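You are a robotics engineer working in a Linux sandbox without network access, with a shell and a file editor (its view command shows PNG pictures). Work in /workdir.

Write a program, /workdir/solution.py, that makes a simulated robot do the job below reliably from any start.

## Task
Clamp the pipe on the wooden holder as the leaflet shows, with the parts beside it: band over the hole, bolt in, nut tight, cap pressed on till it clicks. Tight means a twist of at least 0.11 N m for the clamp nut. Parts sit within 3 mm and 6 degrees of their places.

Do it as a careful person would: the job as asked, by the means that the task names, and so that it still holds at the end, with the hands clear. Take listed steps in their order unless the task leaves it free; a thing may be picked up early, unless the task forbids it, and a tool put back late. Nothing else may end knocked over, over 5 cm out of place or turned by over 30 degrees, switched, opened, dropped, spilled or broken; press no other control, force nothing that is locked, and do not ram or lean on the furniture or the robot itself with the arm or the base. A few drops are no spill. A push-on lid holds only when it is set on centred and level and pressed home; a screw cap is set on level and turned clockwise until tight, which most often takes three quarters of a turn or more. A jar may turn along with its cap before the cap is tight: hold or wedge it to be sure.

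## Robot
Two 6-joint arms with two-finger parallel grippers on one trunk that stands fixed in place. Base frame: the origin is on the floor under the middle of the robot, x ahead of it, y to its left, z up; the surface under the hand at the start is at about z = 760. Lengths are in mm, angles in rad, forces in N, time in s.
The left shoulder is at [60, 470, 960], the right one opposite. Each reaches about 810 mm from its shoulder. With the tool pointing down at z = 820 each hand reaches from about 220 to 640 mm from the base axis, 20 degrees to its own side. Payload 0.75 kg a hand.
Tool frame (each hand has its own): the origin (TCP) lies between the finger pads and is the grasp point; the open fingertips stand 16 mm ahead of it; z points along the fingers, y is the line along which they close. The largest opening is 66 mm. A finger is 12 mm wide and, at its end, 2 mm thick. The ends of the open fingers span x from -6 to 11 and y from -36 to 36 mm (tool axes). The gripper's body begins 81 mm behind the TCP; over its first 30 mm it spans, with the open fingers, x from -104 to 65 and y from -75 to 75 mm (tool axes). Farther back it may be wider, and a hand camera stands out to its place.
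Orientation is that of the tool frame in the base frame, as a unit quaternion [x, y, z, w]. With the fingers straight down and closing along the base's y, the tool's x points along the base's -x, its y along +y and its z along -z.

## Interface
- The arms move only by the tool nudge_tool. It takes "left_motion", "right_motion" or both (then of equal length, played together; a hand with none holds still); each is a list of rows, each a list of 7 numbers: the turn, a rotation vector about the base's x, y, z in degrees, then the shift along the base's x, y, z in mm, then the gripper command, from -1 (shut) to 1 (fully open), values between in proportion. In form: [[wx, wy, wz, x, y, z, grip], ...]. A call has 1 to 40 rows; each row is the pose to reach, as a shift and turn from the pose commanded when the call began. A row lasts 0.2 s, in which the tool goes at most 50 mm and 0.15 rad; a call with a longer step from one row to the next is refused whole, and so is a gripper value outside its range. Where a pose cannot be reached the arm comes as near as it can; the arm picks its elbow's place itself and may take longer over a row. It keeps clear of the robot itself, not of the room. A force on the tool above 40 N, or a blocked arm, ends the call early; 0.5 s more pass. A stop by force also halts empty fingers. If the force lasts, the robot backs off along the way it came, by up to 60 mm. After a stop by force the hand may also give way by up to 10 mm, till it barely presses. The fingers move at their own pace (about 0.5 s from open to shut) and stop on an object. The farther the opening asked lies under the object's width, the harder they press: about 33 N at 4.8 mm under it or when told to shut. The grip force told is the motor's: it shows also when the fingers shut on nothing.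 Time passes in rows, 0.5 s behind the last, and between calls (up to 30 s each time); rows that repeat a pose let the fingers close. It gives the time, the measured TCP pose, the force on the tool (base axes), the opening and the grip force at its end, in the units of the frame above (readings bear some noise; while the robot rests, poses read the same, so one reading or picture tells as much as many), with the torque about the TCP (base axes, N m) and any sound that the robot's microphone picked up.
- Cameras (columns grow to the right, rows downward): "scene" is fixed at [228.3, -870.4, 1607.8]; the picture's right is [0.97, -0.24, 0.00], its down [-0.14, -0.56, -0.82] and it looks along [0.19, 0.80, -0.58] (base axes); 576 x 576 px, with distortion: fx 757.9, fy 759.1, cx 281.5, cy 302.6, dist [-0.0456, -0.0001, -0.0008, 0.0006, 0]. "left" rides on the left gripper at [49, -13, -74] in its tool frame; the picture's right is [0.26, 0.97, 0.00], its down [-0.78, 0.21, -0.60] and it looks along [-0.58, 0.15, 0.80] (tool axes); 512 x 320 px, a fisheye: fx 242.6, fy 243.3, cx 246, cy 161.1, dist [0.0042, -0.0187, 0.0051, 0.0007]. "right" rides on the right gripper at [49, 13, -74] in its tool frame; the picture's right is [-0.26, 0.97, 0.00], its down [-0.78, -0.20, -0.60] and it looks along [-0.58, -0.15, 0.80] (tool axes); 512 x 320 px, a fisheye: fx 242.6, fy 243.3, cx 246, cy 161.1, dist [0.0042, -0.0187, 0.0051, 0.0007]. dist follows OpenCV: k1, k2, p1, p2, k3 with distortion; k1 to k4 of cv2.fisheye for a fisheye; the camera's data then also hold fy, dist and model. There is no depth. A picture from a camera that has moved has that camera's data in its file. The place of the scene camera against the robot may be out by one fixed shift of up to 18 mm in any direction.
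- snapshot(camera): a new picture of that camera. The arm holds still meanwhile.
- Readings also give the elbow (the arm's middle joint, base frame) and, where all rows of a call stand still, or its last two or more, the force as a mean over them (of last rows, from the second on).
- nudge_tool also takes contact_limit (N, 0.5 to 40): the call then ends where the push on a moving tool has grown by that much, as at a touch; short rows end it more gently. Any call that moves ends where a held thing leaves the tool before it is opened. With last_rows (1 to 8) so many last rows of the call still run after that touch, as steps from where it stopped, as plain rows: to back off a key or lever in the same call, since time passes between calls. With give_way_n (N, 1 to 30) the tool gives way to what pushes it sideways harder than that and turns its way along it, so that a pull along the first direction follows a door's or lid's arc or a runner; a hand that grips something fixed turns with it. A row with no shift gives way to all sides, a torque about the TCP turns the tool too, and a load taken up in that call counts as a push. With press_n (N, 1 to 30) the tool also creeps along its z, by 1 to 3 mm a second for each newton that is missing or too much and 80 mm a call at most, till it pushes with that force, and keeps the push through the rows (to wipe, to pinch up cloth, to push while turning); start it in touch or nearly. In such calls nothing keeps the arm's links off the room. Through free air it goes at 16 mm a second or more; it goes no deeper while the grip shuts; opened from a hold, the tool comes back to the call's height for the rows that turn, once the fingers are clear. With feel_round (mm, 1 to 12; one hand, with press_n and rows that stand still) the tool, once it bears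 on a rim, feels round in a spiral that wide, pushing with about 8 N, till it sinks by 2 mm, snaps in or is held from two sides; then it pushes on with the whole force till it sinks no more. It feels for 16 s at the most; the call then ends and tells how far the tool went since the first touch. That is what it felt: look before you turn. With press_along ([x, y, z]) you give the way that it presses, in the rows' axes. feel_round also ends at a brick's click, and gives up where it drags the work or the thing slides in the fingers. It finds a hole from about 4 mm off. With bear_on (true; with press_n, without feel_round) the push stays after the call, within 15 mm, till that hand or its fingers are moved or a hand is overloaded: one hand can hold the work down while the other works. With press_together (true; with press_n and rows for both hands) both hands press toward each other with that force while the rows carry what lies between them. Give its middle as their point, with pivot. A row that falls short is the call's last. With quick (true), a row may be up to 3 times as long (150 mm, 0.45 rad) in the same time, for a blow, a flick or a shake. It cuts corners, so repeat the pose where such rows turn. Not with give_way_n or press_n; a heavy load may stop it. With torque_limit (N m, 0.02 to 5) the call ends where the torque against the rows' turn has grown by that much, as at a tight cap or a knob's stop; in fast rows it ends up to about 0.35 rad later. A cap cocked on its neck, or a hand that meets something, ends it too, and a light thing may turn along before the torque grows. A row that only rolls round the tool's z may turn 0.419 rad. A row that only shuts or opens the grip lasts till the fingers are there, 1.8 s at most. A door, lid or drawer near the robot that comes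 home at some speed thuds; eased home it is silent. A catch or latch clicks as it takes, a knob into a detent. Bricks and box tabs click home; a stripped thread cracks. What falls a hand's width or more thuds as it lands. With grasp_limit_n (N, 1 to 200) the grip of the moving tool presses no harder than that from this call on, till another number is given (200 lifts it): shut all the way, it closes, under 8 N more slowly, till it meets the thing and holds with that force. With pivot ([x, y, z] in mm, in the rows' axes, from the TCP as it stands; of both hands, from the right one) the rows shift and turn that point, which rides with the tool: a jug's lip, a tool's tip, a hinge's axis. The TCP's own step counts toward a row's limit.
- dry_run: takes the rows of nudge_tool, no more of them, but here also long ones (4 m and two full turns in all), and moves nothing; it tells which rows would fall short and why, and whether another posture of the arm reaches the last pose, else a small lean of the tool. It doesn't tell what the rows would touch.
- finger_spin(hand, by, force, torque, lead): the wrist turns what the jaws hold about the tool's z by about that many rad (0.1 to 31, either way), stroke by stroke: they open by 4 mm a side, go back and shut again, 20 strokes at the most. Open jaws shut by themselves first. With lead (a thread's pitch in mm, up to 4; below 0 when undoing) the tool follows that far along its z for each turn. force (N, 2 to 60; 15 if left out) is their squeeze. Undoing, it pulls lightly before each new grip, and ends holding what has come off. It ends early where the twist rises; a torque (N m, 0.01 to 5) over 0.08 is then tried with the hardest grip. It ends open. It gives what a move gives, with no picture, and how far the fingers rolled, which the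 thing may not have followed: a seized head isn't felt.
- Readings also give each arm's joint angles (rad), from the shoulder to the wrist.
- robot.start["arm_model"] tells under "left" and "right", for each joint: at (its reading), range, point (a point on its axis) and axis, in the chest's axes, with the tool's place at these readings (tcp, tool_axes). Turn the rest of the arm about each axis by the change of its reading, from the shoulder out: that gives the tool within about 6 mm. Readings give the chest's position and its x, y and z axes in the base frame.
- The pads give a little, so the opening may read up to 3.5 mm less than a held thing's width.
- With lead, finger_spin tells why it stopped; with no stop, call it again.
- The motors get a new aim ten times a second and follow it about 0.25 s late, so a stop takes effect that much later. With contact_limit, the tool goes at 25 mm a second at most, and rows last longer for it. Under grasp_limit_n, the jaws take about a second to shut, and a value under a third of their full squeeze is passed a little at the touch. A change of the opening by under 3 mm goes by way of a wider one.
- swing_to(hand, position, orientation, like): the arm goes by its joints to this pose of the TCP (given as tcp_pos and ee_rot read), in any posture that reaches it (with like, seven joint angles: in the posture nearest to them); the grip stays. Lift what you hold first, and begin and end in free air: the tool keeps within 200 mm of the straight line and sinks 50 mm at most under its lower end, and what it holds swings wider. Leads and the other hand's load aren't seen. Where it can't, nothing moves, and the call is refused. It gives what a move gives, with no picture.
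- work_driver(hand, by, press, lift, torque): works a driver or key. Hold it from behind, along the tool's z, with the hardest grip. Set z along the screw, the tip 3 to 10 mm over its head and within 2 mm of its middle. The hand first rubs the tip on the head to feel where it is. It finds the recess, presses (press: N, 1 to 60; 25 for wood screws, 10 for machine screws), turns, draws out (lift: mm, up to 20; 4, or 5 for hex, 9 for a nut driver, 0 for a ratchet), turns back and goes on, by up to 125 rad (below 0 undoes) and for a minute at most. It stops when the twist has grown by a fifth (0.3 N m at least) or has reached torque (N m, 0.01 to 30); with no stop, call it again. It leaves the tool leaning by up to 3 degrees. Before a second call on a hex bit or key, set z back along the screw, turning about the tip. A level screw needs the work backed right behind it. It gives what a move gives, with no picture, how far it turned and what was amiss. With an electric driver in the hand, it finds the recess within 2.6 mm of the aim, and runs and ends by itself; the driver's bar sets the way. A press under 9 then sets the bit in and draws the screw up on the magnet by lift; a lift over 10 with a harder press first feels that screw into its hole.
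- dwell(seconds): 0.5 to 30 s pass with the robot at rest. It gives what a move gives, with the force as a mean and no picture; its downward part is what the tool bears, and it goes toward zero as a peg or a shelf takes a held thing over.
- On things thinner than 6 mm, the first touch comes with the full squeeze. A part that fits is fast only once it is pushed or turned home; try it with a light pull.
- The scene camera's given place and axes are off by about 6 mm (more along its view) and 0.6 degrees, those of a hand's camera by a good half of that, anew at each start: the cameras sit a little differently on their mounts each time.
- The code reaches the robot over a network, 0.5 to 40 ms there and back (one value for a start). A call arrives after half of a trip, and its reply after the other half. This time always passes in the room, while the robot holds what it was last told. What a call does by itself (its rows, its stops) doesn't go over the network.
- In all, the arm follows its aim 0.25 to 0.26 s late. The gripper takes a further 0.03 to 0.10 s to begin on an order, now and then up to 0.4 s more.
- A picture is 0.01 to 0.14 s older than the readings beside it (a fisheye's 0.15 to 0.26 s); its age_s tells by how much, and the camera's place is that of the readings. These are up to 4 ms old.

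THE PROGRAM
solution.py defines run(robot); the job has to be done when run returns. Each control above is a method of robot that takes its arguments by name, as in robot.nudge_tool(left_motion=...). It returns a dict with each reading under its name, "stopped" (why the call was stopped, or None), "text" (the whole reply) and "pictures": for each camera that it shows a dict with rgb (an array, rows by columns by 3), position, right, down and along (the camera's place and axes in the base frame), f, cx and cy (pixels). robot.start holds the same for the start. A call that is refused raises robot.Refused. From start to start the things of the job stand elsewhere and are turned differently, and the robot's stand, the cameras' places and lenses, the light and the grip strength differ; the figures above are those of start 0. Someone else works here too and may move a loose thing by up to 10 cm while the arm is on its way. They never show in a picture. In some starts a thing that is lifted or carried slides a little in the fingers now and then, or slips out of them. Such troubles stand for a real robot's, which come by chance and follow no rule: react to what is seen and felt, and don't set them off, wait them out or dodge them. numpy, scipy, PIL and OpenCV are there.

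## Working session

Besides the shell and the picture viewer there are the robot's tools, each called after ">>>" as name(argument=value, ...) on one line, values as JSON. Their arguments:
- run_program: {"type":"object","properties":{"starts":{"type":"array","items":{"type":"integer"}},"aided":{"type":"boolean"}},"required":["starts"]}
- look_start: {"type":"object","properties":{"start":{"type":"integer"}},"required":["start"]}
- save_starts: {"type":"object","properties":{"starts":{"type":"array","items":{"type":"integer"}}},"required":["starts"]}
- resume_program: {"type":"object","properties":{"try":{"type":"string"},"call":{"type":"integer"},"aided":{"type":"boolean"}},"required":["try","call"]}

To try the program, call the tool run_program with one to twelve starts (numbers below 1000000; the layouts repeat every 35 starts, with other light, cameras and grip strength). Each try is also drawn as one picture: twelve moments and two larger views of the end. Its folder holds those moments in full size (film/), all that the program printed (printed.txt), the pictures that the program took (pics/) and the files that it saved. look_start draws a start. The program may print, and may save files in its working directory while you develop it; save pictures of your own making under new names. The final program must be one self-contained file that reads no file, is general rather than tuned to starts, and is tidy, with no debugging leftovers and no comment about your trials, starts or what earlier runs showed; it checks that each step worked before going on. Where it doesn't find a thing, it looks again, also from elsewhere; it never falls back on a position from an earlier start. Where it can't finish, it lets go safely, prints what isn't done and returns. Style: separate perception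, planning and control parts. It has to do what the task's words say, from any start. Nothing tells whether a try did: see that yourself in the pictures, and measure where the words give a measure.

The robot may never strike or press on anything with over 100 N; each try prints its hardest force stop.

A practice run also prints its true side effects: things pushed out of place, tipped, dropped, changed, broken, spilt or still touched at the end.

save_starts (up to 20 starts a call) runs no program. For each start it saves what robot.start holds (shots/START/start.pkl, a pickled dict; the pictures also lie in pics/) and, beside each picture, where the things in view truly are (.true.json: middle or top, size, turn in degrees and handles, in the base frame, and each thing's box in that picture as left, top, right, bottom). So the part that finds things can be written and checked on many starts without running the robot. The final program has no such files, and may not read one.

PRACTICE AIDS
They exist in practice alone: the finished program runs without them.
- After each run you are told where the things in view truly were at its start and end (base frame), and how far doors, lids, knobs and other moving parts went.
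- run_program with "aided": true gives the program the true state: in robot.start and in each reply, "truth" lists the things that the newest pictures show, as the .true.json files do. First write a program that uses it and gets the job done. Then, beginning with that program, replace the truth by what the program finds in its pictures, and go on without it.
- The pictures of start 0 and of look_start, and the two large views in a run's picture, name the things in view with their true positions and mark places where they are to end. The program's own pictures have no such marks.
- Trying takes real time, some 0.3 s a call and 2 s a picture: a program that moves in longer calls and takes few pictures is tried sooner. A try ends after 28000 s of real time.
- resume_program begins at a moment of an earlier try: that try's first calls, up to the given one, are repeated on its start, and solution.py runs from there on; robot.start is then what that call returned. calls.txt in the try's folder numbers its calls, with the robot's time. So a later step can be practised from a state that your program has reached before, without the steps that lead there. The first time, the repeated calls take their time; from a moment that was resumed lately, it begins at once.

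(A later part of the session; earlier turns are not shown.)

```bash
cd /workdir && cat src/n_job.py
```

```text
# ======================================================================================
# The job
# ======================================================================================

AWAY = {'band': -Y, 'bolt': -X, 'nut': Z, 'cap': -Y}   # how each part comes off the holder again
WATCH = {   # what the other hand looks at: the point, the dip, and the bearings of left and right
    'band': ((0, PIPE_END + 10, PIPE_Z), 30, (-45, 30)),
    'bolt': ((-45, -20, 45), 20, (-40, 60)),
    'nut': ((BOLT_X, 0, 62), 20, (-40, 60)),
    'cap': ((0, PIPE_END, PIPE_Z), 30, (-45, 30)),
}


class Fitting:
    """A part in one hand on its way to its place, while the other hand's camera watches.

    Places are poses of the part in the holder's frame.
    """

    def __init__(self, hands, side, name, turn_of_part):
        self.hands, self.belief, self.eyes = hands, hands.belief, hands.eyes
        self.side, self.arm, self.name, self.turn = side, hands.arms[side], name, turn_of_part
        self.watched = False

    @property
    def at(self):
        return self.belief.at(self.name, 'holder') @ inverse(self.turn)

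    def tool(self, place):
        return self.hands.held_at(self.side, self.belief.at('holder') @ place @ self.turn)

    def approach(self, place):
        self.hands.make_way(self.side, [self.tool(p) for p in (place, *WORK[self.name])])
        self.hands.go(self.side, self.tool(place))
        self.look()

    def watch(self, point=None, distance=175, dip=None):
        usual_point, usual_dip, bearings = WATCH[self.name]
        side = other_side(self.side)
        self.watched = self.hands.view(
            side, apply(self.belief.at('holder'), usual_point if point is None else point), distance,
            bearing=bearings[SIDES.index(side)], dip=dip or usual_dip, stiffness=2)

    def move(self, places, pace, **how):
        tools = [self.tool(place) for place in np.reshape(places, (-1, 4, 4))]
        if not self.arm.line(tools, pace, **{'rest': 1, **how}):
            raise Trouble(f'the {self.name} ran into something')

    def settle(self, place, within):
        nose = self.belief.at(self.name, self.side) @ MOUTHS.get(self.name, np.eye(4))
        self.arm.settle(self.tool(place), within, nose[:3, 3])

    def look(self, *names):
        """Takes pictures of the part, which may have slid a little, and of other things."""
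        if self.arm.holding:
            self.belief.loosen(self.name, spread(0.3, 1.0))
        sides = [self.side] + [other_side(self.side)] * self.watched
        return {name for side in sides for name in self.eyes.look(side, 'holder', *names, self.name)}

    def back_out(self):
        away = AWAY[self.name]
        way = away @ (WORK[self.name][0][:3, 3] - self.at[:3, 3])
        if way > -5:
            self.arm.relax()
            self.move(pose((way + 5) * away) @ self.at, 4)

    def let_go(self, opening, way=45.0):
        self.hands.let_go(self.side, opening)
        self.hands.back_off(self.side, way)


class Job:
    """The four steps of the leaflet, each of which checks its work and can be tried again."""

    def __init__(self, robot):
        self.hands = Hands(robot)
        self.belief, self.eyes, self.scout = self.hands.belief, self.hands.eyes, Scout(self.hands)
        self.done, self.mounted, self.work = [], set(), None

    def place_of(self, name):
        return self.belief.at(name, 'holder')

    @property
    def band_y(self):
        return self.place_of('band')[1, 3]

    def look_round(self):
        self.scout.find_holder()
        self.scout.find_leaflet()
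        self.hands.chooser.bare = self.scout.search(LOOSE, ways=slice(0, 1)).bare

    def fetch(self, name):
        """Gets a part into a hand that can bring it to its place."""
        hands, chooser, mounted = self.hands, self.hands.chooser, name in self.mounted
        for _ in range(7):
            if not mounted:
                self.scout.locate(name)
            plan = chooser.plan(name, direct=mounted)
            if plan is None:
                raise Trouble(f'no arm can bring the {name} to its place')
            side, grasp, alike, stop = plan
            self.belief.reframe(name, alike)
            if not hands.pick(side, name, grasp):
                continue
            if not mounted:
                hands.lift(side)
            if stop is not None:
                hands.put_down(side, stop)
                continue
            cost, turn_of_part = chooser.at_work(side, name, chooser.as_held(side, name, grasp.width))
            if np.isfinite(cost) or mounted:
                self.work = Fitting(hands, side, name, np.eye(4) if mounted else turn_of_part)
                return self.work
            hands.lay_aside(side)
        raise Trouble(f'the {name} did not get into the right hand')

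    def slip_on(self, work):
        """Hooks a part's upper lip over the pipe's end, levels the part and pushes it on."""
        def place(*how):
            return on_pipe(work.name, *how)

        work.approach(place(-16, 2, NOSE))
        work.watch()
        for _ in range(4):
            work.look()
            work.move(place(-10, 2.6, NOSE), 4)
            work.settle(place(-8, 2.6, NOSE), 1.2)
            work.look()
            work.settle(place(-7, 2.6, NOSE), 0.8)
            work.move([place(1, 2.6, NOSE), place(3, -2.5, NOSE), place(8, -1.5, 4), place(16, -0.5)],
                      2, touching=True)
            work.look()
            if (work.at @ MOUTHS[work.name])[1, 3] > PIPE_END + 9:
                return
            work.move(place(-11, 2.6, NOSE), 4, touching=True)
        raise Trouble(f'the {work.name} did not go onto the pipe')

    # ---- the band ----

    def fit_band(self):
        work = self.fetch('band')
        if 'band' in self.mounted:
            work.watch()
        else:
            self.slip_on(work)
            self.mounted.add('band')
        work.move(pose((0, max(self.band_y, -55), PIPE_Z - 0.5)) @ spin(Y, 2 * DEG), 5, touching=True)
        y = 0.0
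        for _ in range(5):
            work.look()
            if abs(self.band_y) < 1.0:
                break
            y -= 0.8 * self.band_y * (self.band_y > -20)
            work.move(pose((0, y, PIPE_Z - 0.5)), 5, touching=True, rest=2)
        self.hands.let_go(work.side, 45)
        self.eyes.band_on_pipe(self.band_y, DROOP, 1.0, 1.0)
        self.hands.back_off(work.side)
        if 'band' not in work.look() or abs(self.band_y) > 2.7:
            raise Trouble('the band is not over the hole')

    # ---- the bolt ----
    # The loose band's lower lug lies on the block, so that the bolt's head cannot get under it
    # there. The band is therefore pushed to the block's edge, hooked from below, and brought back.

    def fit_bolt(self):
        work = self.fetch('bolt')
        work.approach(pose((-43, self.band_y + 28, 82)))
        work.watch()
        self.shove_band(work)
        self.hook_band(work)
        self.carry_band(work)
        self.hands.let_go(work.side, 24)
        self.mounted.add('bolt')
        self.eyes.band_on_pipe(self.band_y, 0, 0.7, 0.7)
        self.eyes.bolt_in_slot(work.at[0, 3], work.turn)
        work.arm.line(pose(32 * Z) @ work.arm.tool, 6, rest=1)
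        work.look('band')

    def shove_band(self, work):
        work.move([pose((-41, self.band_y + 28, z)) for z in (70, 45)], 6)
        work.look('band')
        work.settle(pose((-41, self.band_y + 28, 43)), 1.5)
        y = -13.0
        for _ in range(6):
            if self.band_y < -36.3:
                return
            work.move(pose((-41, y, 43)), 4 if self.band_y > -25 else 1.5, rest=2)
            self.eyes.band_on_pipe(min(self.band_y, work.at[1, 3] - 19.4), DROOP, 2, 1)
            work.look('band')
            y = work.at[1, 3] - 37.7 - self.band_y
        raise Trouble('the band did not slide')

    def hook_band(self, work):
        """Brings the bolt's head up under the lower lug, and its neck into the slot."""
        y = self.band_y
        work.move([pose(p) for p in ((-43, y + 27, 43), (-64, y + 27, 44), (-64, -40, 44))], 6)
        for _ in range(3):
            work.move(pose((-63, -40, 32)), 4)
            work.settle(pose((-60, -40, 31)), 1.0)
            work.look('band')
            y = min(-39.5, self.band_y - 0.5)
            work.settle(pose((-56, y, 30.5)), 0.8)
            work.move(pose((-50, y, 31)), 1.5)
            self.belief.loosen('band', spread((0, 1, 0), 0))
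            work.look('band')
            work.move([pose((-49, y, 34)), pose((-48, self.band_y, 41))], 1.5)
            self.eyes.band_on_pipe(self.band_y, 0, 1, 4)
            work.look('band')
            if roll_of(self.place_of('band')) > DROOP + 2.5 and self.wriggle(work, -42, 41.5):
                return
            work.move(pose((-64, self.band_y, 42)), 3)
            self.eyes.band_on_pipe(self.band_y, DROOP, 2, 1)
        raise Trouble('the bolt did not get under the lug')

    def wriggle(self, work, x, z):
        """Pushes the bolt along the slot, turning it to and fro where its neck sticks."""
        for reach in (0, 7, 14, 24, 45):
            y, start = self.band_y, work.at[0, 3]
            if reach:
                push = min(x, start + 4)
                work.move([pose((push, y, z)) @ spin(Z, k * reach * DEG) for k in (0, 1, -1, 0)], 5)
            work.move(pose((x, y, z)), 1.5)
            self.eyes.band_on_pipe(y, 1, 1, 3)
            work.look('band')
            if work.at[0, 3] > x - 2.5:
                return True
        return False

    def carry_band(self, work):
        for _ in range(5):
            y = work.at[1, 3] - self.band_y
            if abs(self.band_y) < 0.9:
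                break
            far = abs(self.band_y) > 10
            work.move(pose((-42, y - 2 * far, 42 if far else 41)), 3 if far else 1)
            self.eyes.band_on_pipe(work.at[1, 3] - y, 2, 1.5, 3)
            work.look('band')
        if abs(self.band_y) > 2.7:
            raise Trouble('the band did not come along with the bolt')
        if not self.wriggle(work, BOLT_X + 0.5, BOLT_Z + 1):
            raise Trouble('the bolt did not go to the end of the slot')
        work.move(pose((BOLT_X + 2, self.band_y, BOLT_Z - 1)), 1, touching=True, rest=2)
        self.belief.loosen('band', spread((0, 0.5, 0), (0, 2, 0)))
        work.look('band')

    # ---- the nut ----

    def fit_nut(self):
        if 'nut' in self.mounted:
            work = self.reach_for_nut()
        else:
            work = self.fetch('nut')
            self.start_nut(work)
        Spanner(work).tighten()
        work.arm.line(pose(35 * Z) @ work.arm.tool, 6, rest=1)
        work.look('band')

    def reach_for_nut(self):
        """Brings an open hand over the nut, which is on the bolt already."""
        spanner = min((Spanner(Fitting(self.hands, side, 'nut', np.eye(4))) for side in SIDES),
                      key=lambda s: s.lean)
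        self.work = work = spanner.work
        spanner.book()
        work.arm.set_gap(25, 1)
        self.hands.go(work.side, spanner.stance(25))
        work.watch()
        self.eyes.find_flats(self.eyes.picture(work.side))
        work.look('band')
        flats = turn(Z * wrap(yaw_of(self.belief.at('nut')), FLAT)) @ DOWN
        work.arm.line(spanner.stance(12, flats), 4)
        work.arm.settle(spanner.stance(10, flats), 1.2)
        return work

    def start_nut(self, work):
        """Sets the nut on the bolt and turns it; if it has caught, it lifts the band's lugs."""
        def place(height):
            return pose((*apply(self.place_of('bolt'), BOLT_H * Z)[:2], BOLT_Z + BOLT_H + height))

        work.approach(place(25))
        Spanner(work).book()
        work.watch()
        for _ in range(4):
            self.belief.loosen('bolt', carried(inverse(pose(rot=self.belief.at('bolt', 'band')[:3, :3])),
                                               spread((1, 0, 0), 0)))
            work.move(place(14), 4)
            work.look('band', 'bolt')
            work.settle(place(8), 1.2)
            work.look('band', 'bolt')
            work.settle(place(4), 0.7)
            work.move(place(-4), 1.5, touching=True, rest=2)
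            work.look('band')
            work.arm.roll(FLAT)
            work.turn = spin(Z, yaw_of(self.place_of('nut')))
            work.move(place(4.5), 1.5, touching=True, rest=2)
            self.eyes.band_on_pipe(self.band_y, 4, 1.5, 5)
            work.look('band')
            if roll_of(self.place_of('band')) > 3.5:
                break
            work.move(place(14), 4)
            work.move(place(14) @ spin(Z, FLAT), 10)
            work.turn = spin(Z, yaw_of(self.place_of('nut')))
        else:
            raise Trouble('the nut did not catch the thread')
        work.move(pose((BOLT_X - 1, 0, THREAD_START - 1)), 1.5, touching=True, rest=1)
        work.arm.holding = None
        self.mounted.add('nut')
        self.eyes.nut_on_bolt(THREAD_START, yaw_of(self.place_of('nut')))
        Spanner(work).release(FLAT)

    # ---- the cap ----

    def fit_cap(self):
        work = self.fetch('cap')
        self.slip_on(work)
        work.move(on_pipe('cap', CAP_DEPTH + 4), 2, touching=True, rest=2)
        if not self.press_cap(work):
            raise Trouble('the cap did not click')
        self.mounted.add('cap')
        work.let_go(50, 60)
        work.look()

    def press_cap(self, work):
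        along = self.belief.at('holder')[:3, 1]
        for push in (6, 10, 14, 18, 22, 26, 30, 34):
            ran = work.arm.push(push * along, self.belief.at('cap')[:3, 3])
            if work.arm.heard:
                return True
            if not ran:
                break
        return False

    # ---- the whole ----

    def recover(self):
        """After a step went wrong: frees both hands and brings them out of the way."""
        hands, work = self.hands, self.work
        for side, arm in hands.arms.items():
            name = arm.holding
            if name and arm.gap < 3:
                arm.holding = None
                self.belief.hang(name, 'holder')
                arm.set_gap(30, 1)
                if name not in self.mounted:
                    self.belief.drop(name)
            elif name in self.mounted:
                hands.let_go(side, arm.gap + 12)
            elif name:
                if work and work.name == name:
                    work.back_out()
                hands.lay_aside(side)
            if not name or name in self.mounted or name not in self.belief.known:
                arm.set_gap(max(arm.gap + 4, 24))
                hands.back_off(side)
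        self.work = None
        self.withdraw()

    def withdraw(self):
        self.hands.planner.booked = {side: [] for side in SIDES}
        for side in SIDES:
            self.hands.park(side)

    def run(self):
        steps = {'band': self.fit_band, 'bolt': self.fit_bolt, 'nut': self.fit_nut, 'cap': self.fit_cap}
        self.look_round()
        for name, step in steps.items():
            for _ in range(3):
                try:
                    step()
                    self.done.append(name)
                    break
                except Trouble as trouble:
                    print(f'{name}: {trouble}')
                    self.recover()
            else:
                break
        self.withdraw()


def run(robot):
    Job(robot).run()
```

```bash
cd /workdir && cat src/f_eyes.py src/g_search.py hooks.py
```

```text
# ======================================================================================
# Perception: looking at things with the hands' cameras
# ======================================================================================


class Eyes:
    """Takes pictures and brings what they show into the belief."""

    def __init__(self, robot, belief, arms):
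        self.robot, self.belief, self.arms = robot, belief, arms
        self.necks = 0.0   # the votes of all pictures on the turn of the standing bolt's neck

    def picture(self, side, data=None):
        """A picture of a hand's camera; open fingers in it show how the camera is mounted."""
        data = data or self.robot.snapshot(camera=side)['pictures'][side]
        picture, camera, gap = Picture(data), side + ' camera', self.arms[side].gap
        picture.side, picture.camera = side, camera
        if gap > 20 and not self.arms[side].holding:
            fit = locate(picture, finger_edges(gap), self.belief.at(side, camera),
                         self.belief.doubt(side, camera) + spread(0.3, 0.1), tries=600, keep=1)
            if fit.support > 0.5:
                self.belief.learn(camera, side, fit.at, 0.3 * fit.info, 0.3 * fit.pull)
        picture._maps.clear()
        mask_fingers(picture, self.belief.at(camera, side), gap)
        picture.joints = self.belief.joints[side]
        return picture

    def in_the_way(self, picture, name):
        """(pose, solids) of all that may hide a thing, in the camera's frame."""
        belief, hand = self.belief, other_side(picture.side)
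        return [(belief.at(other, picture.camera), solids) for other, solids in
                [*SHAPES.items(), (hand, hand_solids(self.arms[hand].gap))]
                if other != name and other in belief.known]

    def fit(self, picture, name):
        at = self.belief.at(name, picture.camera)
        return locate(picture, SHAPES[name], at, 1.5 * self.belief.doubt(name, picture.camera) + FIT_ERROR,
                      [(inverse(at) @ place, solids) for place, solids in self.in_the_way(picture, name)],
                      tries=1000, keep=2)

    def see(self, picture, name, least=0.25):
        """Looks for a thing where it is believed to be; tells whether it was there."""
        fit = self.fit(picture, name)
        seen = fit.support > least and fit.count >= 20
        if seen:
            self.belief.learn(picture.camera, name, fit.at, fit.info, fit.pull)
            if name == 'bolt' and self.belief.parents[name] == 'holder':
                self.read_neck(picture)
        return seen

    def read_neck(self, picture):
        at = self.belief.at('bolt', 'holder')
        if at[2, 2] > 0.9:
            self.necks += neck_scores(picture, self.belief.at('holder', picture.camera) @ pose(at[:3, 3]))
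            self.belief.reframe('bolt', spin(Z, wrap(NECK_TURNS[self.necks.argmax()] - yaw_of(at), np.pi / 2)))

    def look(self, side, *names, least=0.25):
        """Takes a picture and tells which of the things it shows where they should be."""
        picture = self.picture(side)
        return [name for name in names if self.see(picture, name, least)]

    def discover(self, picture, name, guesses, cov, least):
        """The pose of a large thing near one of many guesses, or None; all in the base frame."""
        camera = self.belief.at(picture.camera)
        guesses = [at for at in inverse(camera) @ guesses
                   if picture.shows(picture.project(apply(at, BULK[name][:, :3]))).mean() > 0.2]
        fits = best_fits(picture, SHAPES[name], guesses, cov, self.in_the_way(picture, name), 3)
        return camera @ fits[0].at if fits and fits[0].support > least and fits[0].count > 45 else None

    def stand(self, picture, name, at, cov):
        """Takes in a thing that was newly found standing at a pose."""
        self.belief.put(name, None, at, cov)
        self.see(picture, name)

    def find_holder(self, picture):
        guesses = [pose((x, y, TABLE_Z)) for x in range(420, 601, 60) for y in range(-60, 321, 60)]
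        at = self.discover(picture, 'holder', guesses, spread((22, 22, 6), (2, 2, 5)), 0.36)
        if at is not None:
            self.stand(picture, 'holder', upright(at), spread((100, 100, 0.3), (0.01, 0.01, 10)))

    def find_leaflet(self, picture):
        guesses = [self.belief.at('holder') @ pose((x, y, 0)) @ spin(Z, yaw * DEG)
                   for x in (130, 180) for y in range(-80, 161, 60) for yaw in (-16, 0, 16)]
        at = self.discover(picture, 'leaflet', guesses, spread((16, 20, 3), (1, 1, 5)), 0.38)
        if at is not None:
            self.stand(picture, 'leaflet', upright(at), spread((15, 15, 0.3), (0.1, 0.1, 3)))

    def on_table(self, name, at, shift, degrees):
        """A part rests on the table at about this pose."""
        self.belief.put(name, 'holder', self.belief.at(None, 'holder') @ at, sliding(at, shift, degrees))
        if name == 'bolt':
            self.necks = 0.0

    def find_flats(self, picture):
        """Finds how the nut is turned, whatever was thought of that before."""
        at = self.belief.at('nut', picture.camera)
        cov = 1.5 * self.belief.doubt('nut', picture.camera)
        cov[5], cov[:, 5] = 0, 0
        guesses = [at @ spin(Z, angle * DEG) for angle in (-30, -15, 0, 15)]
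        fit = best_fits(picture, NUT, guesses, cov + spread(0.3, (0, 0, 6)),
                        self.in_the_way(picture, 'nut'), 4)[0]
        self.belief.reframe('nut', spin(Z, yaw_of(inverse(at) @ fit.at)))
        self.belief.loosen('nut', spread(0, (0, 0, 4)))

    def band_on_pipe(self, y, roll, doubt_y, doubt_roll):
        """The band hangs on the pipe, along which it slides and round which it rolls."""
        self.belief.put('band', 'holder', pose((0, y, BAND_Z)) @ spin(Y, roll * DEG),
                        spread((0.15, doubt_y, 0.15), (0.2, doubt_roll, 0.3)))

    def bolt_in_slot(self, x, turn_of_bolt):
        """The bolt stands on the block, with its neck in the band's slot."""
        at = pose((x, 0, BLOCK_Z + 1 - BAND_Z)) @ turn_of_bolt
        self.belief.put('bolt', 'band', at, carried(inverse(turn_of_bolt), spread((1, 0.3, 0.3), (0.7, 1, 1))))

    def nut_on_bolt(self, height, yaw):
        """The nut is on the bolt's thread, at this height and turn against the holder."""
        bolt = self.belief.at('bolt', 'holder')
        at = pose((height - bolt[2, 3]) * Z) @ spin(Z, yaw - yaw_of(bolt))
        self.belief.put('nut', 'bolt', at, spread((0.3, 0.3, 0.7), (0.5, 0.5, 4)))

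    def find_band_on_pipe(self, picture):
        guesses = [self.belief.at('holder') @ pose((0, y, BAND_Z)) @ spin(Y, roll * DEG)
                   for y in range(-84, 33, 12) for roll in (DROOP, -32)]
        at = self.discover(picture, 'band', guesses, spread((1, 5, 1), (0.7, 4, 0.7)), 0.29)
        if at is None:
            return False
        at = self.belief.at(None, 'holder') @ at
        self.band_on_pipe(at[1, 3], roll_of(at), 2, 2)
        return self.see(picture, 'band')


def upright(at):
    return pose((*at[:2, 3], TABLE_Z), turn(Z * yaw_of(at)))


def roll_of(band):
    """By how many degrees the band's lugs are raised."""
    return np.arctan2(band[0, 2], band[2, 2]) / DEG


NECK_TURNS = np.arange(-45, 45, 2.0) * DEG


def neck_scores(picture, at):
    """How well each turn of the square neck suits the outline seen on the bolt's head."""
    eye = inverse(at)[:3, 3]
    step = 1.2 * np.linalg.norm(eye) / picture.focal[0]
    shifts = np.array([(x, y, 5) for x in np.linspace(-0.6, 0.6, 5) for y in np.linspace(-0.6, 0.6, 5)])
    scores = []
    for angle in NECK_TURNS:
        faces = circle(0, 0, 0, 1, 4)[:4] @ turn(Z * angle).T
        faces = faces[faces @ unit(eye) > -0.1]
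        normals = np.repeat(faces, 9, 0)
        along = np.tile(np.linspace(-4.3, 4.3, 9), len(faces))[:, None]
        points = shifts[:, None] + 4.8 * normals + along * np.cross(Z, normals)
        outer, inner = (picture.sample(picture.features, picture.project(apply(at, points + s * normals)))
                        for s in (step, -step))
        change = np.maximum(0.3 * np.linalg.norm(outer - inner, axis=-1) + (outer - inner)[..., 1], 0)
        scores.append(((change / (change + 0.08)).mean(1) - 0.1 * (shifts[:, :2] ** 2).sum(1)).max())
    return np.array(scores)

# ======================================================================================
# Perception: searching the table
# ======================================================================================

PALE_TOPS = {'band': (13, 26), 'cap': (16, 26), 'socket': (9.5, 64), 'bolt': (10, 5),
             'nut': (7.7, 8)}   # the radius and height of what stands out from the wood


class Survey:
    """Pictures of the table, laid onto one grid in which pale things stand out from the wood."""

    CELL = 2.0

    def __init__(self, belief, middle, reach):
        self.belief, self.pictures = belief, []
        self.corner = np.subtract(middle[:2], reach)
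        count = np.int32(np.multiply(reach, (2, 2)) / self.CELL)
        self.cells = self.corner + self.CELL * np.moveaxis(np.indices(count), 0, -1)

    def add(self, *pictures):
        """Adds pictures, and places all of them by what is now known of the arms."""
        self.pictures += pictures
        for picture in self.pictures:
            picture.at = self.belief.tool_at(picture.side, picture.joints) \
                @ self.belief.at(picture.camera, picture.side)

    def open_places(self):
        """Points of the table where a loose part may lie."""
        points = self.cells[6::12, 6::12].reshape(-1, 2)
        points = np.c_[points, np.full(len(points), TABLE_Z + 10)]
        x, y, _ = apply(self.belief.at(None, 'holder'), points).T
        taken = (x > -62) & (x < 60) & (y > -110) & (y < 150)
        if 'leaflet' in self.belief.known:
            x, y, _ = apply(self.belief.at(None, 'leaflet'), points).T
            taken |= (x > -85) & (y > -150)
        return points[~taken]

    def views_of(self, points):
        return sum((self.shown(picture, points, 340)[0] for picture in self.pictures), np.zeros(len(points)))

    @staticmethod
    def shown(picture, points, within=400):
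        """Which of these points the picture shows near and steep enough, and at which pixels."""
        local = apply(inverse(picture.at), points)
        pixels, far = picture.project(local), np.linalg.norm(local, axis=-1)
        steep = picture.at[2, 3] - points[..., 2] > 0.5 * far
        return picture.shows(pixels) & (far < within) & steep, pixels

    def layer(self, picture, height):
        """The picture's greyness on the grid at a height, and where it is shown."""
        points = np.dstack([self.cells, np.full(self.cells.shape[:2], TABLE_Z + height)])
        shown, pixels = self.shown(picture, points)
        return picture.sample(picture.grey, pixels), shown

    def standing_out(self, name):
        """How much each cell looks like the part's middle, over all pictures."""
        radius, height = np.divide(PALE_TOPS[name], (self.CELL, 1))
        size = 2 * int(0.8 * radius) + 1
        disc = cv2.getStructuringElement(cv2.MORPH_ELLIPSE, (size, size))
        ring = np.round(circle(0, 0, 0, 1.25 * radius + 2)[:8, :2]).astype(int)
        total, views = 0.0, 0.7
        for picture in self.pictures:
            grey, shown = self.layer(picture, height)
            shown = cv2.erode(np.uint8(shown), disc)
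            soft = cv2.blur(grey, (3, 3))
            around = np.sort([np.roll(soft, step, (0, 1)) for step in ring], 0)
            inside = np.minimum(cv2.filter2D(grey, -1, disc / disc.sum()), 0.09)
            gain = inside - around[3 if name == 'band' else 5]
            gain = cv2.dilate(np.maximum(gain, 0), np.ones((3, 3), np.uint8))
            total, views = total + shown * gain / (gain + 0.06), views + shown
        return cv2.GaussianBlur(total / views, (0, 0), 1.0)

    def candidates(self, name, shunned, count):
        """The likeliest places of a part, away from other things and from shunned places."""
        belief, score = self.belief, self.standing_out(name)
        taken = [np.c_[apply(belief.at(other), bulk[:, :3])[:, :2], bulk[:, 3]]
                 for other, bulk in BULK.items() if other != name and other in belief.known]
        places = []
        for x, y, radius in np.vstack(taken + [(*p, 8) for p in shunned]):
            self._blank(score, (x, y), radius)
        while len(places) < count and score.max() > max(0.15, 0.55 * places[0][0] if places else 0):
            cell = np.unravel_index(score.argmax(), score.shape)
            places.append((score[cell], self.cells[cell]))
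            self._blank(score, self.cells[cell], 2.2 * PALE_TOPS[name][0])
        return places

    def _blank(self, score, place, radius):
        row, col = np.round((place - self.corner) / self.CELL)
        cv2.circle(score, (int(col), int(row)), int(radius / self.CELL), 0, -1)

    def find(self, name, shunned=(), ways=slice(None), count=3):
        """(worth, pose) of the place and pose that suit the pictures best."""
        belief, best = self.belief, (0.0, None)
        things = [(belief.at(other), SHAPES[other]) for other in SHAPES
                  if other != name and other in belief.known]
        for score, place in self.candidates(name, shunned, count):
            top = np.r_[place, TABLE_Z + PALE_TOPS[name][1]]
            rim = np.vstack([top, circle(*top, 35 if name == 'band' else 16)])
            pictures = sorted((p for p in self.pictures if self.shown(p, top)[0]),
                              key=lambda p: np.linalg.norm(p.at[:3, 3] - top)
                              / self.shown(p, rim)[0].mean() ** 2)[:3]
            if not pictures:
                continue
            first, fits = pictures[0], []
            back = inverse(first.at)
            for way in range(len(RESTS[name]))[ways]:
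                guesses = resting_poses(name, *place, slice(way, way + 1))
                cov = sliding(guesses[0], 14 if name == 'band' else 3.5, 13)
                fits += best_fits(first, SHAPES[name], back @ guesses, cov,
                                  [(back @ at, solids) for at, solids in things])[:len(guesses)]
            for fit in fits:
                at = first.at @ fit.at
                others = [(inverse(at) @ there, solids) for there, solids in things]
                seen = [fit] + [locate(p, SHAPES[name], inverse(p.at) @ at, sliding(at, 2.5, 5), others,
                                       tries=500, keep=1) for p in pictures[1:]]
                support = (sum(f.support * f.count for f in seen) + 0.2 * 30) \
                    / (sum(f.count for f in seen) + 30)
                best = max(best, (support + 0.4 * score, at), key=lambda b: b[0])
        return best

    def bare(self, points):
        """How far places are from anything that is not seen to be bare wood."""
        wood, views = 0.0, 0.01
        for picture in self.pictures:
            grey, shown = self.layer(picture, 0)
            if shown.any():
                wood = wood + shown * (grey < np.percentile(grey[shown], 30) + 0.1)
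                views = views + shown
        clear = cv2.medianBlur(np.uint8(wood / views > 0.45), 7)
        room = cv2.distanceTransform(np.pad(clear, 1), cv2.DIST_L2, 3)[1:-1, 1:-1] * self.CELL
        cells = np.clip(np.round((points - self.corner) / self.CELL), 0, np.subtract(room.shape, 1))
        return room[tuple(cells.astype(int).T)]
# ---------------- dev hooks ----------------
import pickle as _pk, copy as _copy, time as _time, json as _json, traceback as _tb
np.set_printoptions(precision=2,suppress=True,linewidth=200)
import builtins as _bi
_logf=open('log.txt','w')
def print(*a,**k): _bi.print(*a,**k,file=_logf); _logf.flush()
_D=dict(grip={},log=[],pics=[],truth={},fresh=set(),calls=0,wall={},H=None,t0=_time.time(),lay=None,moved={})
_NAMES=dict(band='steel band clamp',bolt='short carriage bolt',nut='clamp nut',cap='white end cap',socket='tall socket',leaflet='clamp leaflet')
_BACK={v:k for k,v in _NAMES.items()}
def _v(v,f='%.1f'): return '('+' '.join(f%x for x in v)+')'
def _tw(t): d=twist_of(t); return _v(d[:3])+_v(d[3:]/DEG)
class _Robot:
    def __init__(s,r):
        _D['log'].append(('start',{},{a:b for a,b in r.start.items() if a not in('pictures','truth')})); s._r=r; s.start=r.start; s.Refused=r.Refused; s._note(r.start)
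        if 'nut' in _D['truth']:
            HT=_json.load(open('/workdir/holder_true.json'))
            for k in HT:
                tt=[t for c in('scene','left','right') for t in _json.load(open(f'/workdir/shots/{k}/pics/000_{c}.true.json'))['things'] if t['name']=='clamp nut']
                if np.allclose(tt[0]['centre'],_D['truth']['nut']['centre'],atol=1.5): _D['lay']=int(k);_D['H']=np.r_[HT[k][:2],760];print('LAYOUT',k,HT[k][:2])
    def _note(s,rep):
        if rep.get('truth') is not None: _D['fresh']=set()
        for t in rep.get('truth',[]) or []:
            n=_BACK.get(t['name'],t['name']);o=_D['truth'].get(n);B=_D.get('B')
            if o and B and np.linalg.norm(np.subtract(o['centre'],t['centre']))>8 and n not in _D['grip'] and B.parents.get(n)=='holder': print('  MOVED',n,o['centre'],'->',t['centre'],t['yaw'],t['tilt'],'at #%d'%_D['calls'])
            _D['truth'][n]=t;_D['fresh'].add(n)
            if B and B.parents.get(n)=='holder': _D['grip'].pop(n,None)
    def __getattr__(s,k):
        f=getattr(s._r,k)
        def g(**kw):
            _D['calls']+=1;t=_time.time()
            rep=f(**kw); t=_time.time()-t; s._note(rep); _D['log'].append((k,kw,{a:b for a,b in rep.items() if a not in('pictures','truth')},t))
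            w=_D['wall'].setdefault(k,[0,0]);w[0]+=1;w[1]+=t
            head=' '.join(l for l in rep['text'].split('\n') if not l.startswith(('time_s','left_','right_','chest')) and 'joints allow a turn' not in l and 'stops so far' not in l)
            if k!='snapshot' and (rep['stopped'] or head): print('  #%d %s: %s'%(_D['calls'],k,head[:300].replace('\n',' ')))
            return rep
        return g
_MID=dict(band=(-16,0,0),bolt=(0,0,15),nut=(0,0,4.15),cap=(0,0,13.5),socket=(0,0,32),leaflet=(0,0,94))
def _state(B,n):
    h=B.at(n,'holder');c=apply(h,_MID[n]);x=_v(h[:3,3])
    x+=' r%.1f y%.0f'%(roll_of(h),yaw_of(h)/DEG) if n=='band' else ' t%.0f y%.0f'%(np.arccos(np.clip(h[2,2],-1,1))/DEG,yaw_of(h)/DEG)
    if n in _D['fresh'] and _D['H'] is not None:
        t=_D['truth'][n];x+=' E'+_v(c-(t['centre']-_D['H']))+' T t%d y%d'%(t['tilt'],t['yaw']+90*(n in('band','nut','leaflet')))
    if B.parents[n] in SIDES and n in _D['grip']: x+=' slip'+_v(twist_of(inverse(_D['grip'][n])@B.at(n,B.parents[n]))*[1,1,1,57,57,57],'%.0f')
    return x
_pic0=Eyes.picture
def _picture(self,side,data=None):
    _D['B']=self.belief
    data=data or self.robot.snapshot(camera=side)['pictures'][side]
    p=_pic0(self,side,data); p.no=_D['calls']
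    p.rec=dict(no=p.no,side=side,data=data,gap=self.arms[side].gap,gaps={s:a.gap for s,a in self.arms.items()},before=_copy.deepcopy(self.belief),after=_copy.deepcopy(self.belief),fits={},truth={k:_D['truth'][k] for k in _D['fresh']},where=[f.name for f in _tb.extract_stack()[-7:-1]])
    _D['pics'].append(p.rec); return p
Eyes.picture=_picture
_fit0=Eyes.fit
def _fit(self,picture,name,*a,**k):
    f=_fit0(self,picture,name,*a,**k); picture.rec['fits'][name]=f; return f
Eyes.fit=_fit
_see0=Eyes.see
def _see(self,picture,name,*a,**k):
    pre=self.belief.at(name,picture.camera); ok=_see0(self,picture,name,*a,**k); f=picture.rec['fits'].get(name)
    d=twist_of(inverse(pre)@self.belief.at(name,picture.camera));B=self.belief
    if name!='holder' or not ok or np.linalg.norm(d[:3])>2.5: print('  #%d %s %s %s %.2f n%d d%.1f/%.0f %s'%(picture.no,picture.side[0],name,'ok' if ok else 'NO',f.support,f.count,np.linalg.norm(d[:3]),np.linalg.norm(d[3:])/DEG,'' if name=='holder' else _state(B,name)))
    picture.rec['after']=_copy.deepcopy(self.belief); return ok
Eyes.see=_see
def _save(): _pk.dump(_D['log'],open('calls.pkl','wb'));_pk.dump([dict(r,before=r['before'].__dict__,after=r['after'].__dict__,fits={k:v.__dict__ for k,v in r['fits'].items()}) for r in _D['pics']],open('pics.pkl','wb'))
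_hang0=Belief.hang
def _hang(self,name,parent):
    _hang0(self,name,parent)
    if parent in SIDES: _D['grip'][name]=self.at(name,parent)
Belief.hang=_hang
def _wrap(cls,k,show,before=None):
    f=getattr(cls,k)
    def g(self,*a,**kw):
        if before: print('%s #%d t%.0f'%(before(self,*a,**kw),_D['calls'],_time.time()-_D['t0']))
        n=_D['calls'];r=f(self,*a,**kw);t=show and show(self,r,_D['calls']-n,*a,**kw)
        if t: print('  #%d %s %s'%(_D['calls'],k,t))
        return r
    setattr(cls,k,g)
def _err(s,goal):
    goal=np.reshape(goal,(-1,4,4))[-1]
    return _v(s.tool[:3,3]-goal[:3,3])+_v(rotvec_of(s.tool[:3,:3]@goal[:3,:3].T)/DEG)+' F'+_v(s.force,'%.0f')
def _tip(s): return _v(apply(s.belief.at(s.side,'holder'),(0,0,TIP_Z)))
_wrap(Arm,'settle',lambda s,r,n,goal,*a,**k:'%s %s n%d q2 %.2f %s'%(s.side[0],r,n,s.q[2],_err(s,goal)) if n>0 and (not r or n>4) else '')
_wrap(Arm,'line',lambda s,r,n,goal,*a,**k:'%s %s'%(s.side[0],_err(s,goal)) if k.get('touching') else '')
_wrap(Arm,'set_gap',lambda s,r,n,gap,*a,**k:'%s %.1f f %.1f'%(s.side[0],r,s.reply[s.side+'_finger_force']) if gap==0 or abs(r-gap)>2 else '')
_wrap(Arm,'roll',lambda s,r,n,a,**k:'%.0f %s q5 %.3f lag %.0f M %.2f gap %.1f tip%s F%s'%(a/DEG,r,s.q[5],1000*s.lead[5],s.twist,s.gap,_tip(s),_v(s.force,'%.0f')))
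_wrap(Arm,'push',lambda s,r,n,f,*a,**k:'%s F%s tip%s lead%s'%(_v(f,'%.0f'),_v(s.force,'%.0f'),_tip(s),_v(s.lead*1000,'%.0f')) if np.any(f) else '')
_wrap(Survey,'find',lambda s,r,n,name,*a,**k:'%s %.2f %s n%d'%(name,r[0],None if r[1] is None else (_v((s.belief.at(None,'holder')@r[1])[:3,3],'%.0f'),'T',name in _D['truth'] and _D['H'] is not None and _v(_D['truth'][name]['centre']-_D['H'],'%.0f')),len(s.pictures)))
_wrap(Chooser,'plan',lambda s,r,n,name,*a,**k:'%s %s'%(name,r and (r[0],GRASPS[name].index(r[1]),r[3] is not None and _v((s.belief.at(None,'holder')@r[3])[:3,3],'%.0f'))))
for _c,_ks in ((Job,'look_round fit_band fit_bolt fit_nut fit_cap recover slip_on shove_band hook_band carry_band start_nut press_cap'),(Scout,'search inspect'),(Hands,'pick put_down lay_aside'),(Spanner,'tighten wrench'),(Job,'reach_for_nut wriggle')):
    for _k in _ks.split():
        if hasattr(_c,_k): _wrap(_c,_k,None,lambda s,*a,_k=_k,**k:_k.upper()+' '+' '.join(x for x in a if isinstance(x,str)))
_run0=run
def run(robot):
    try: _run0(_Robot(robot))
    except Exception: print(_tb.format_exc());raise
    finally:
        print('END calls',_D['calls'],'wall %.0f cpu %.0f'%(_time.time()-_D['t0'],_time.process_time()),{k:(v[0],round(v[1])) for k,v in _D['wall'].items()});_save()
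```

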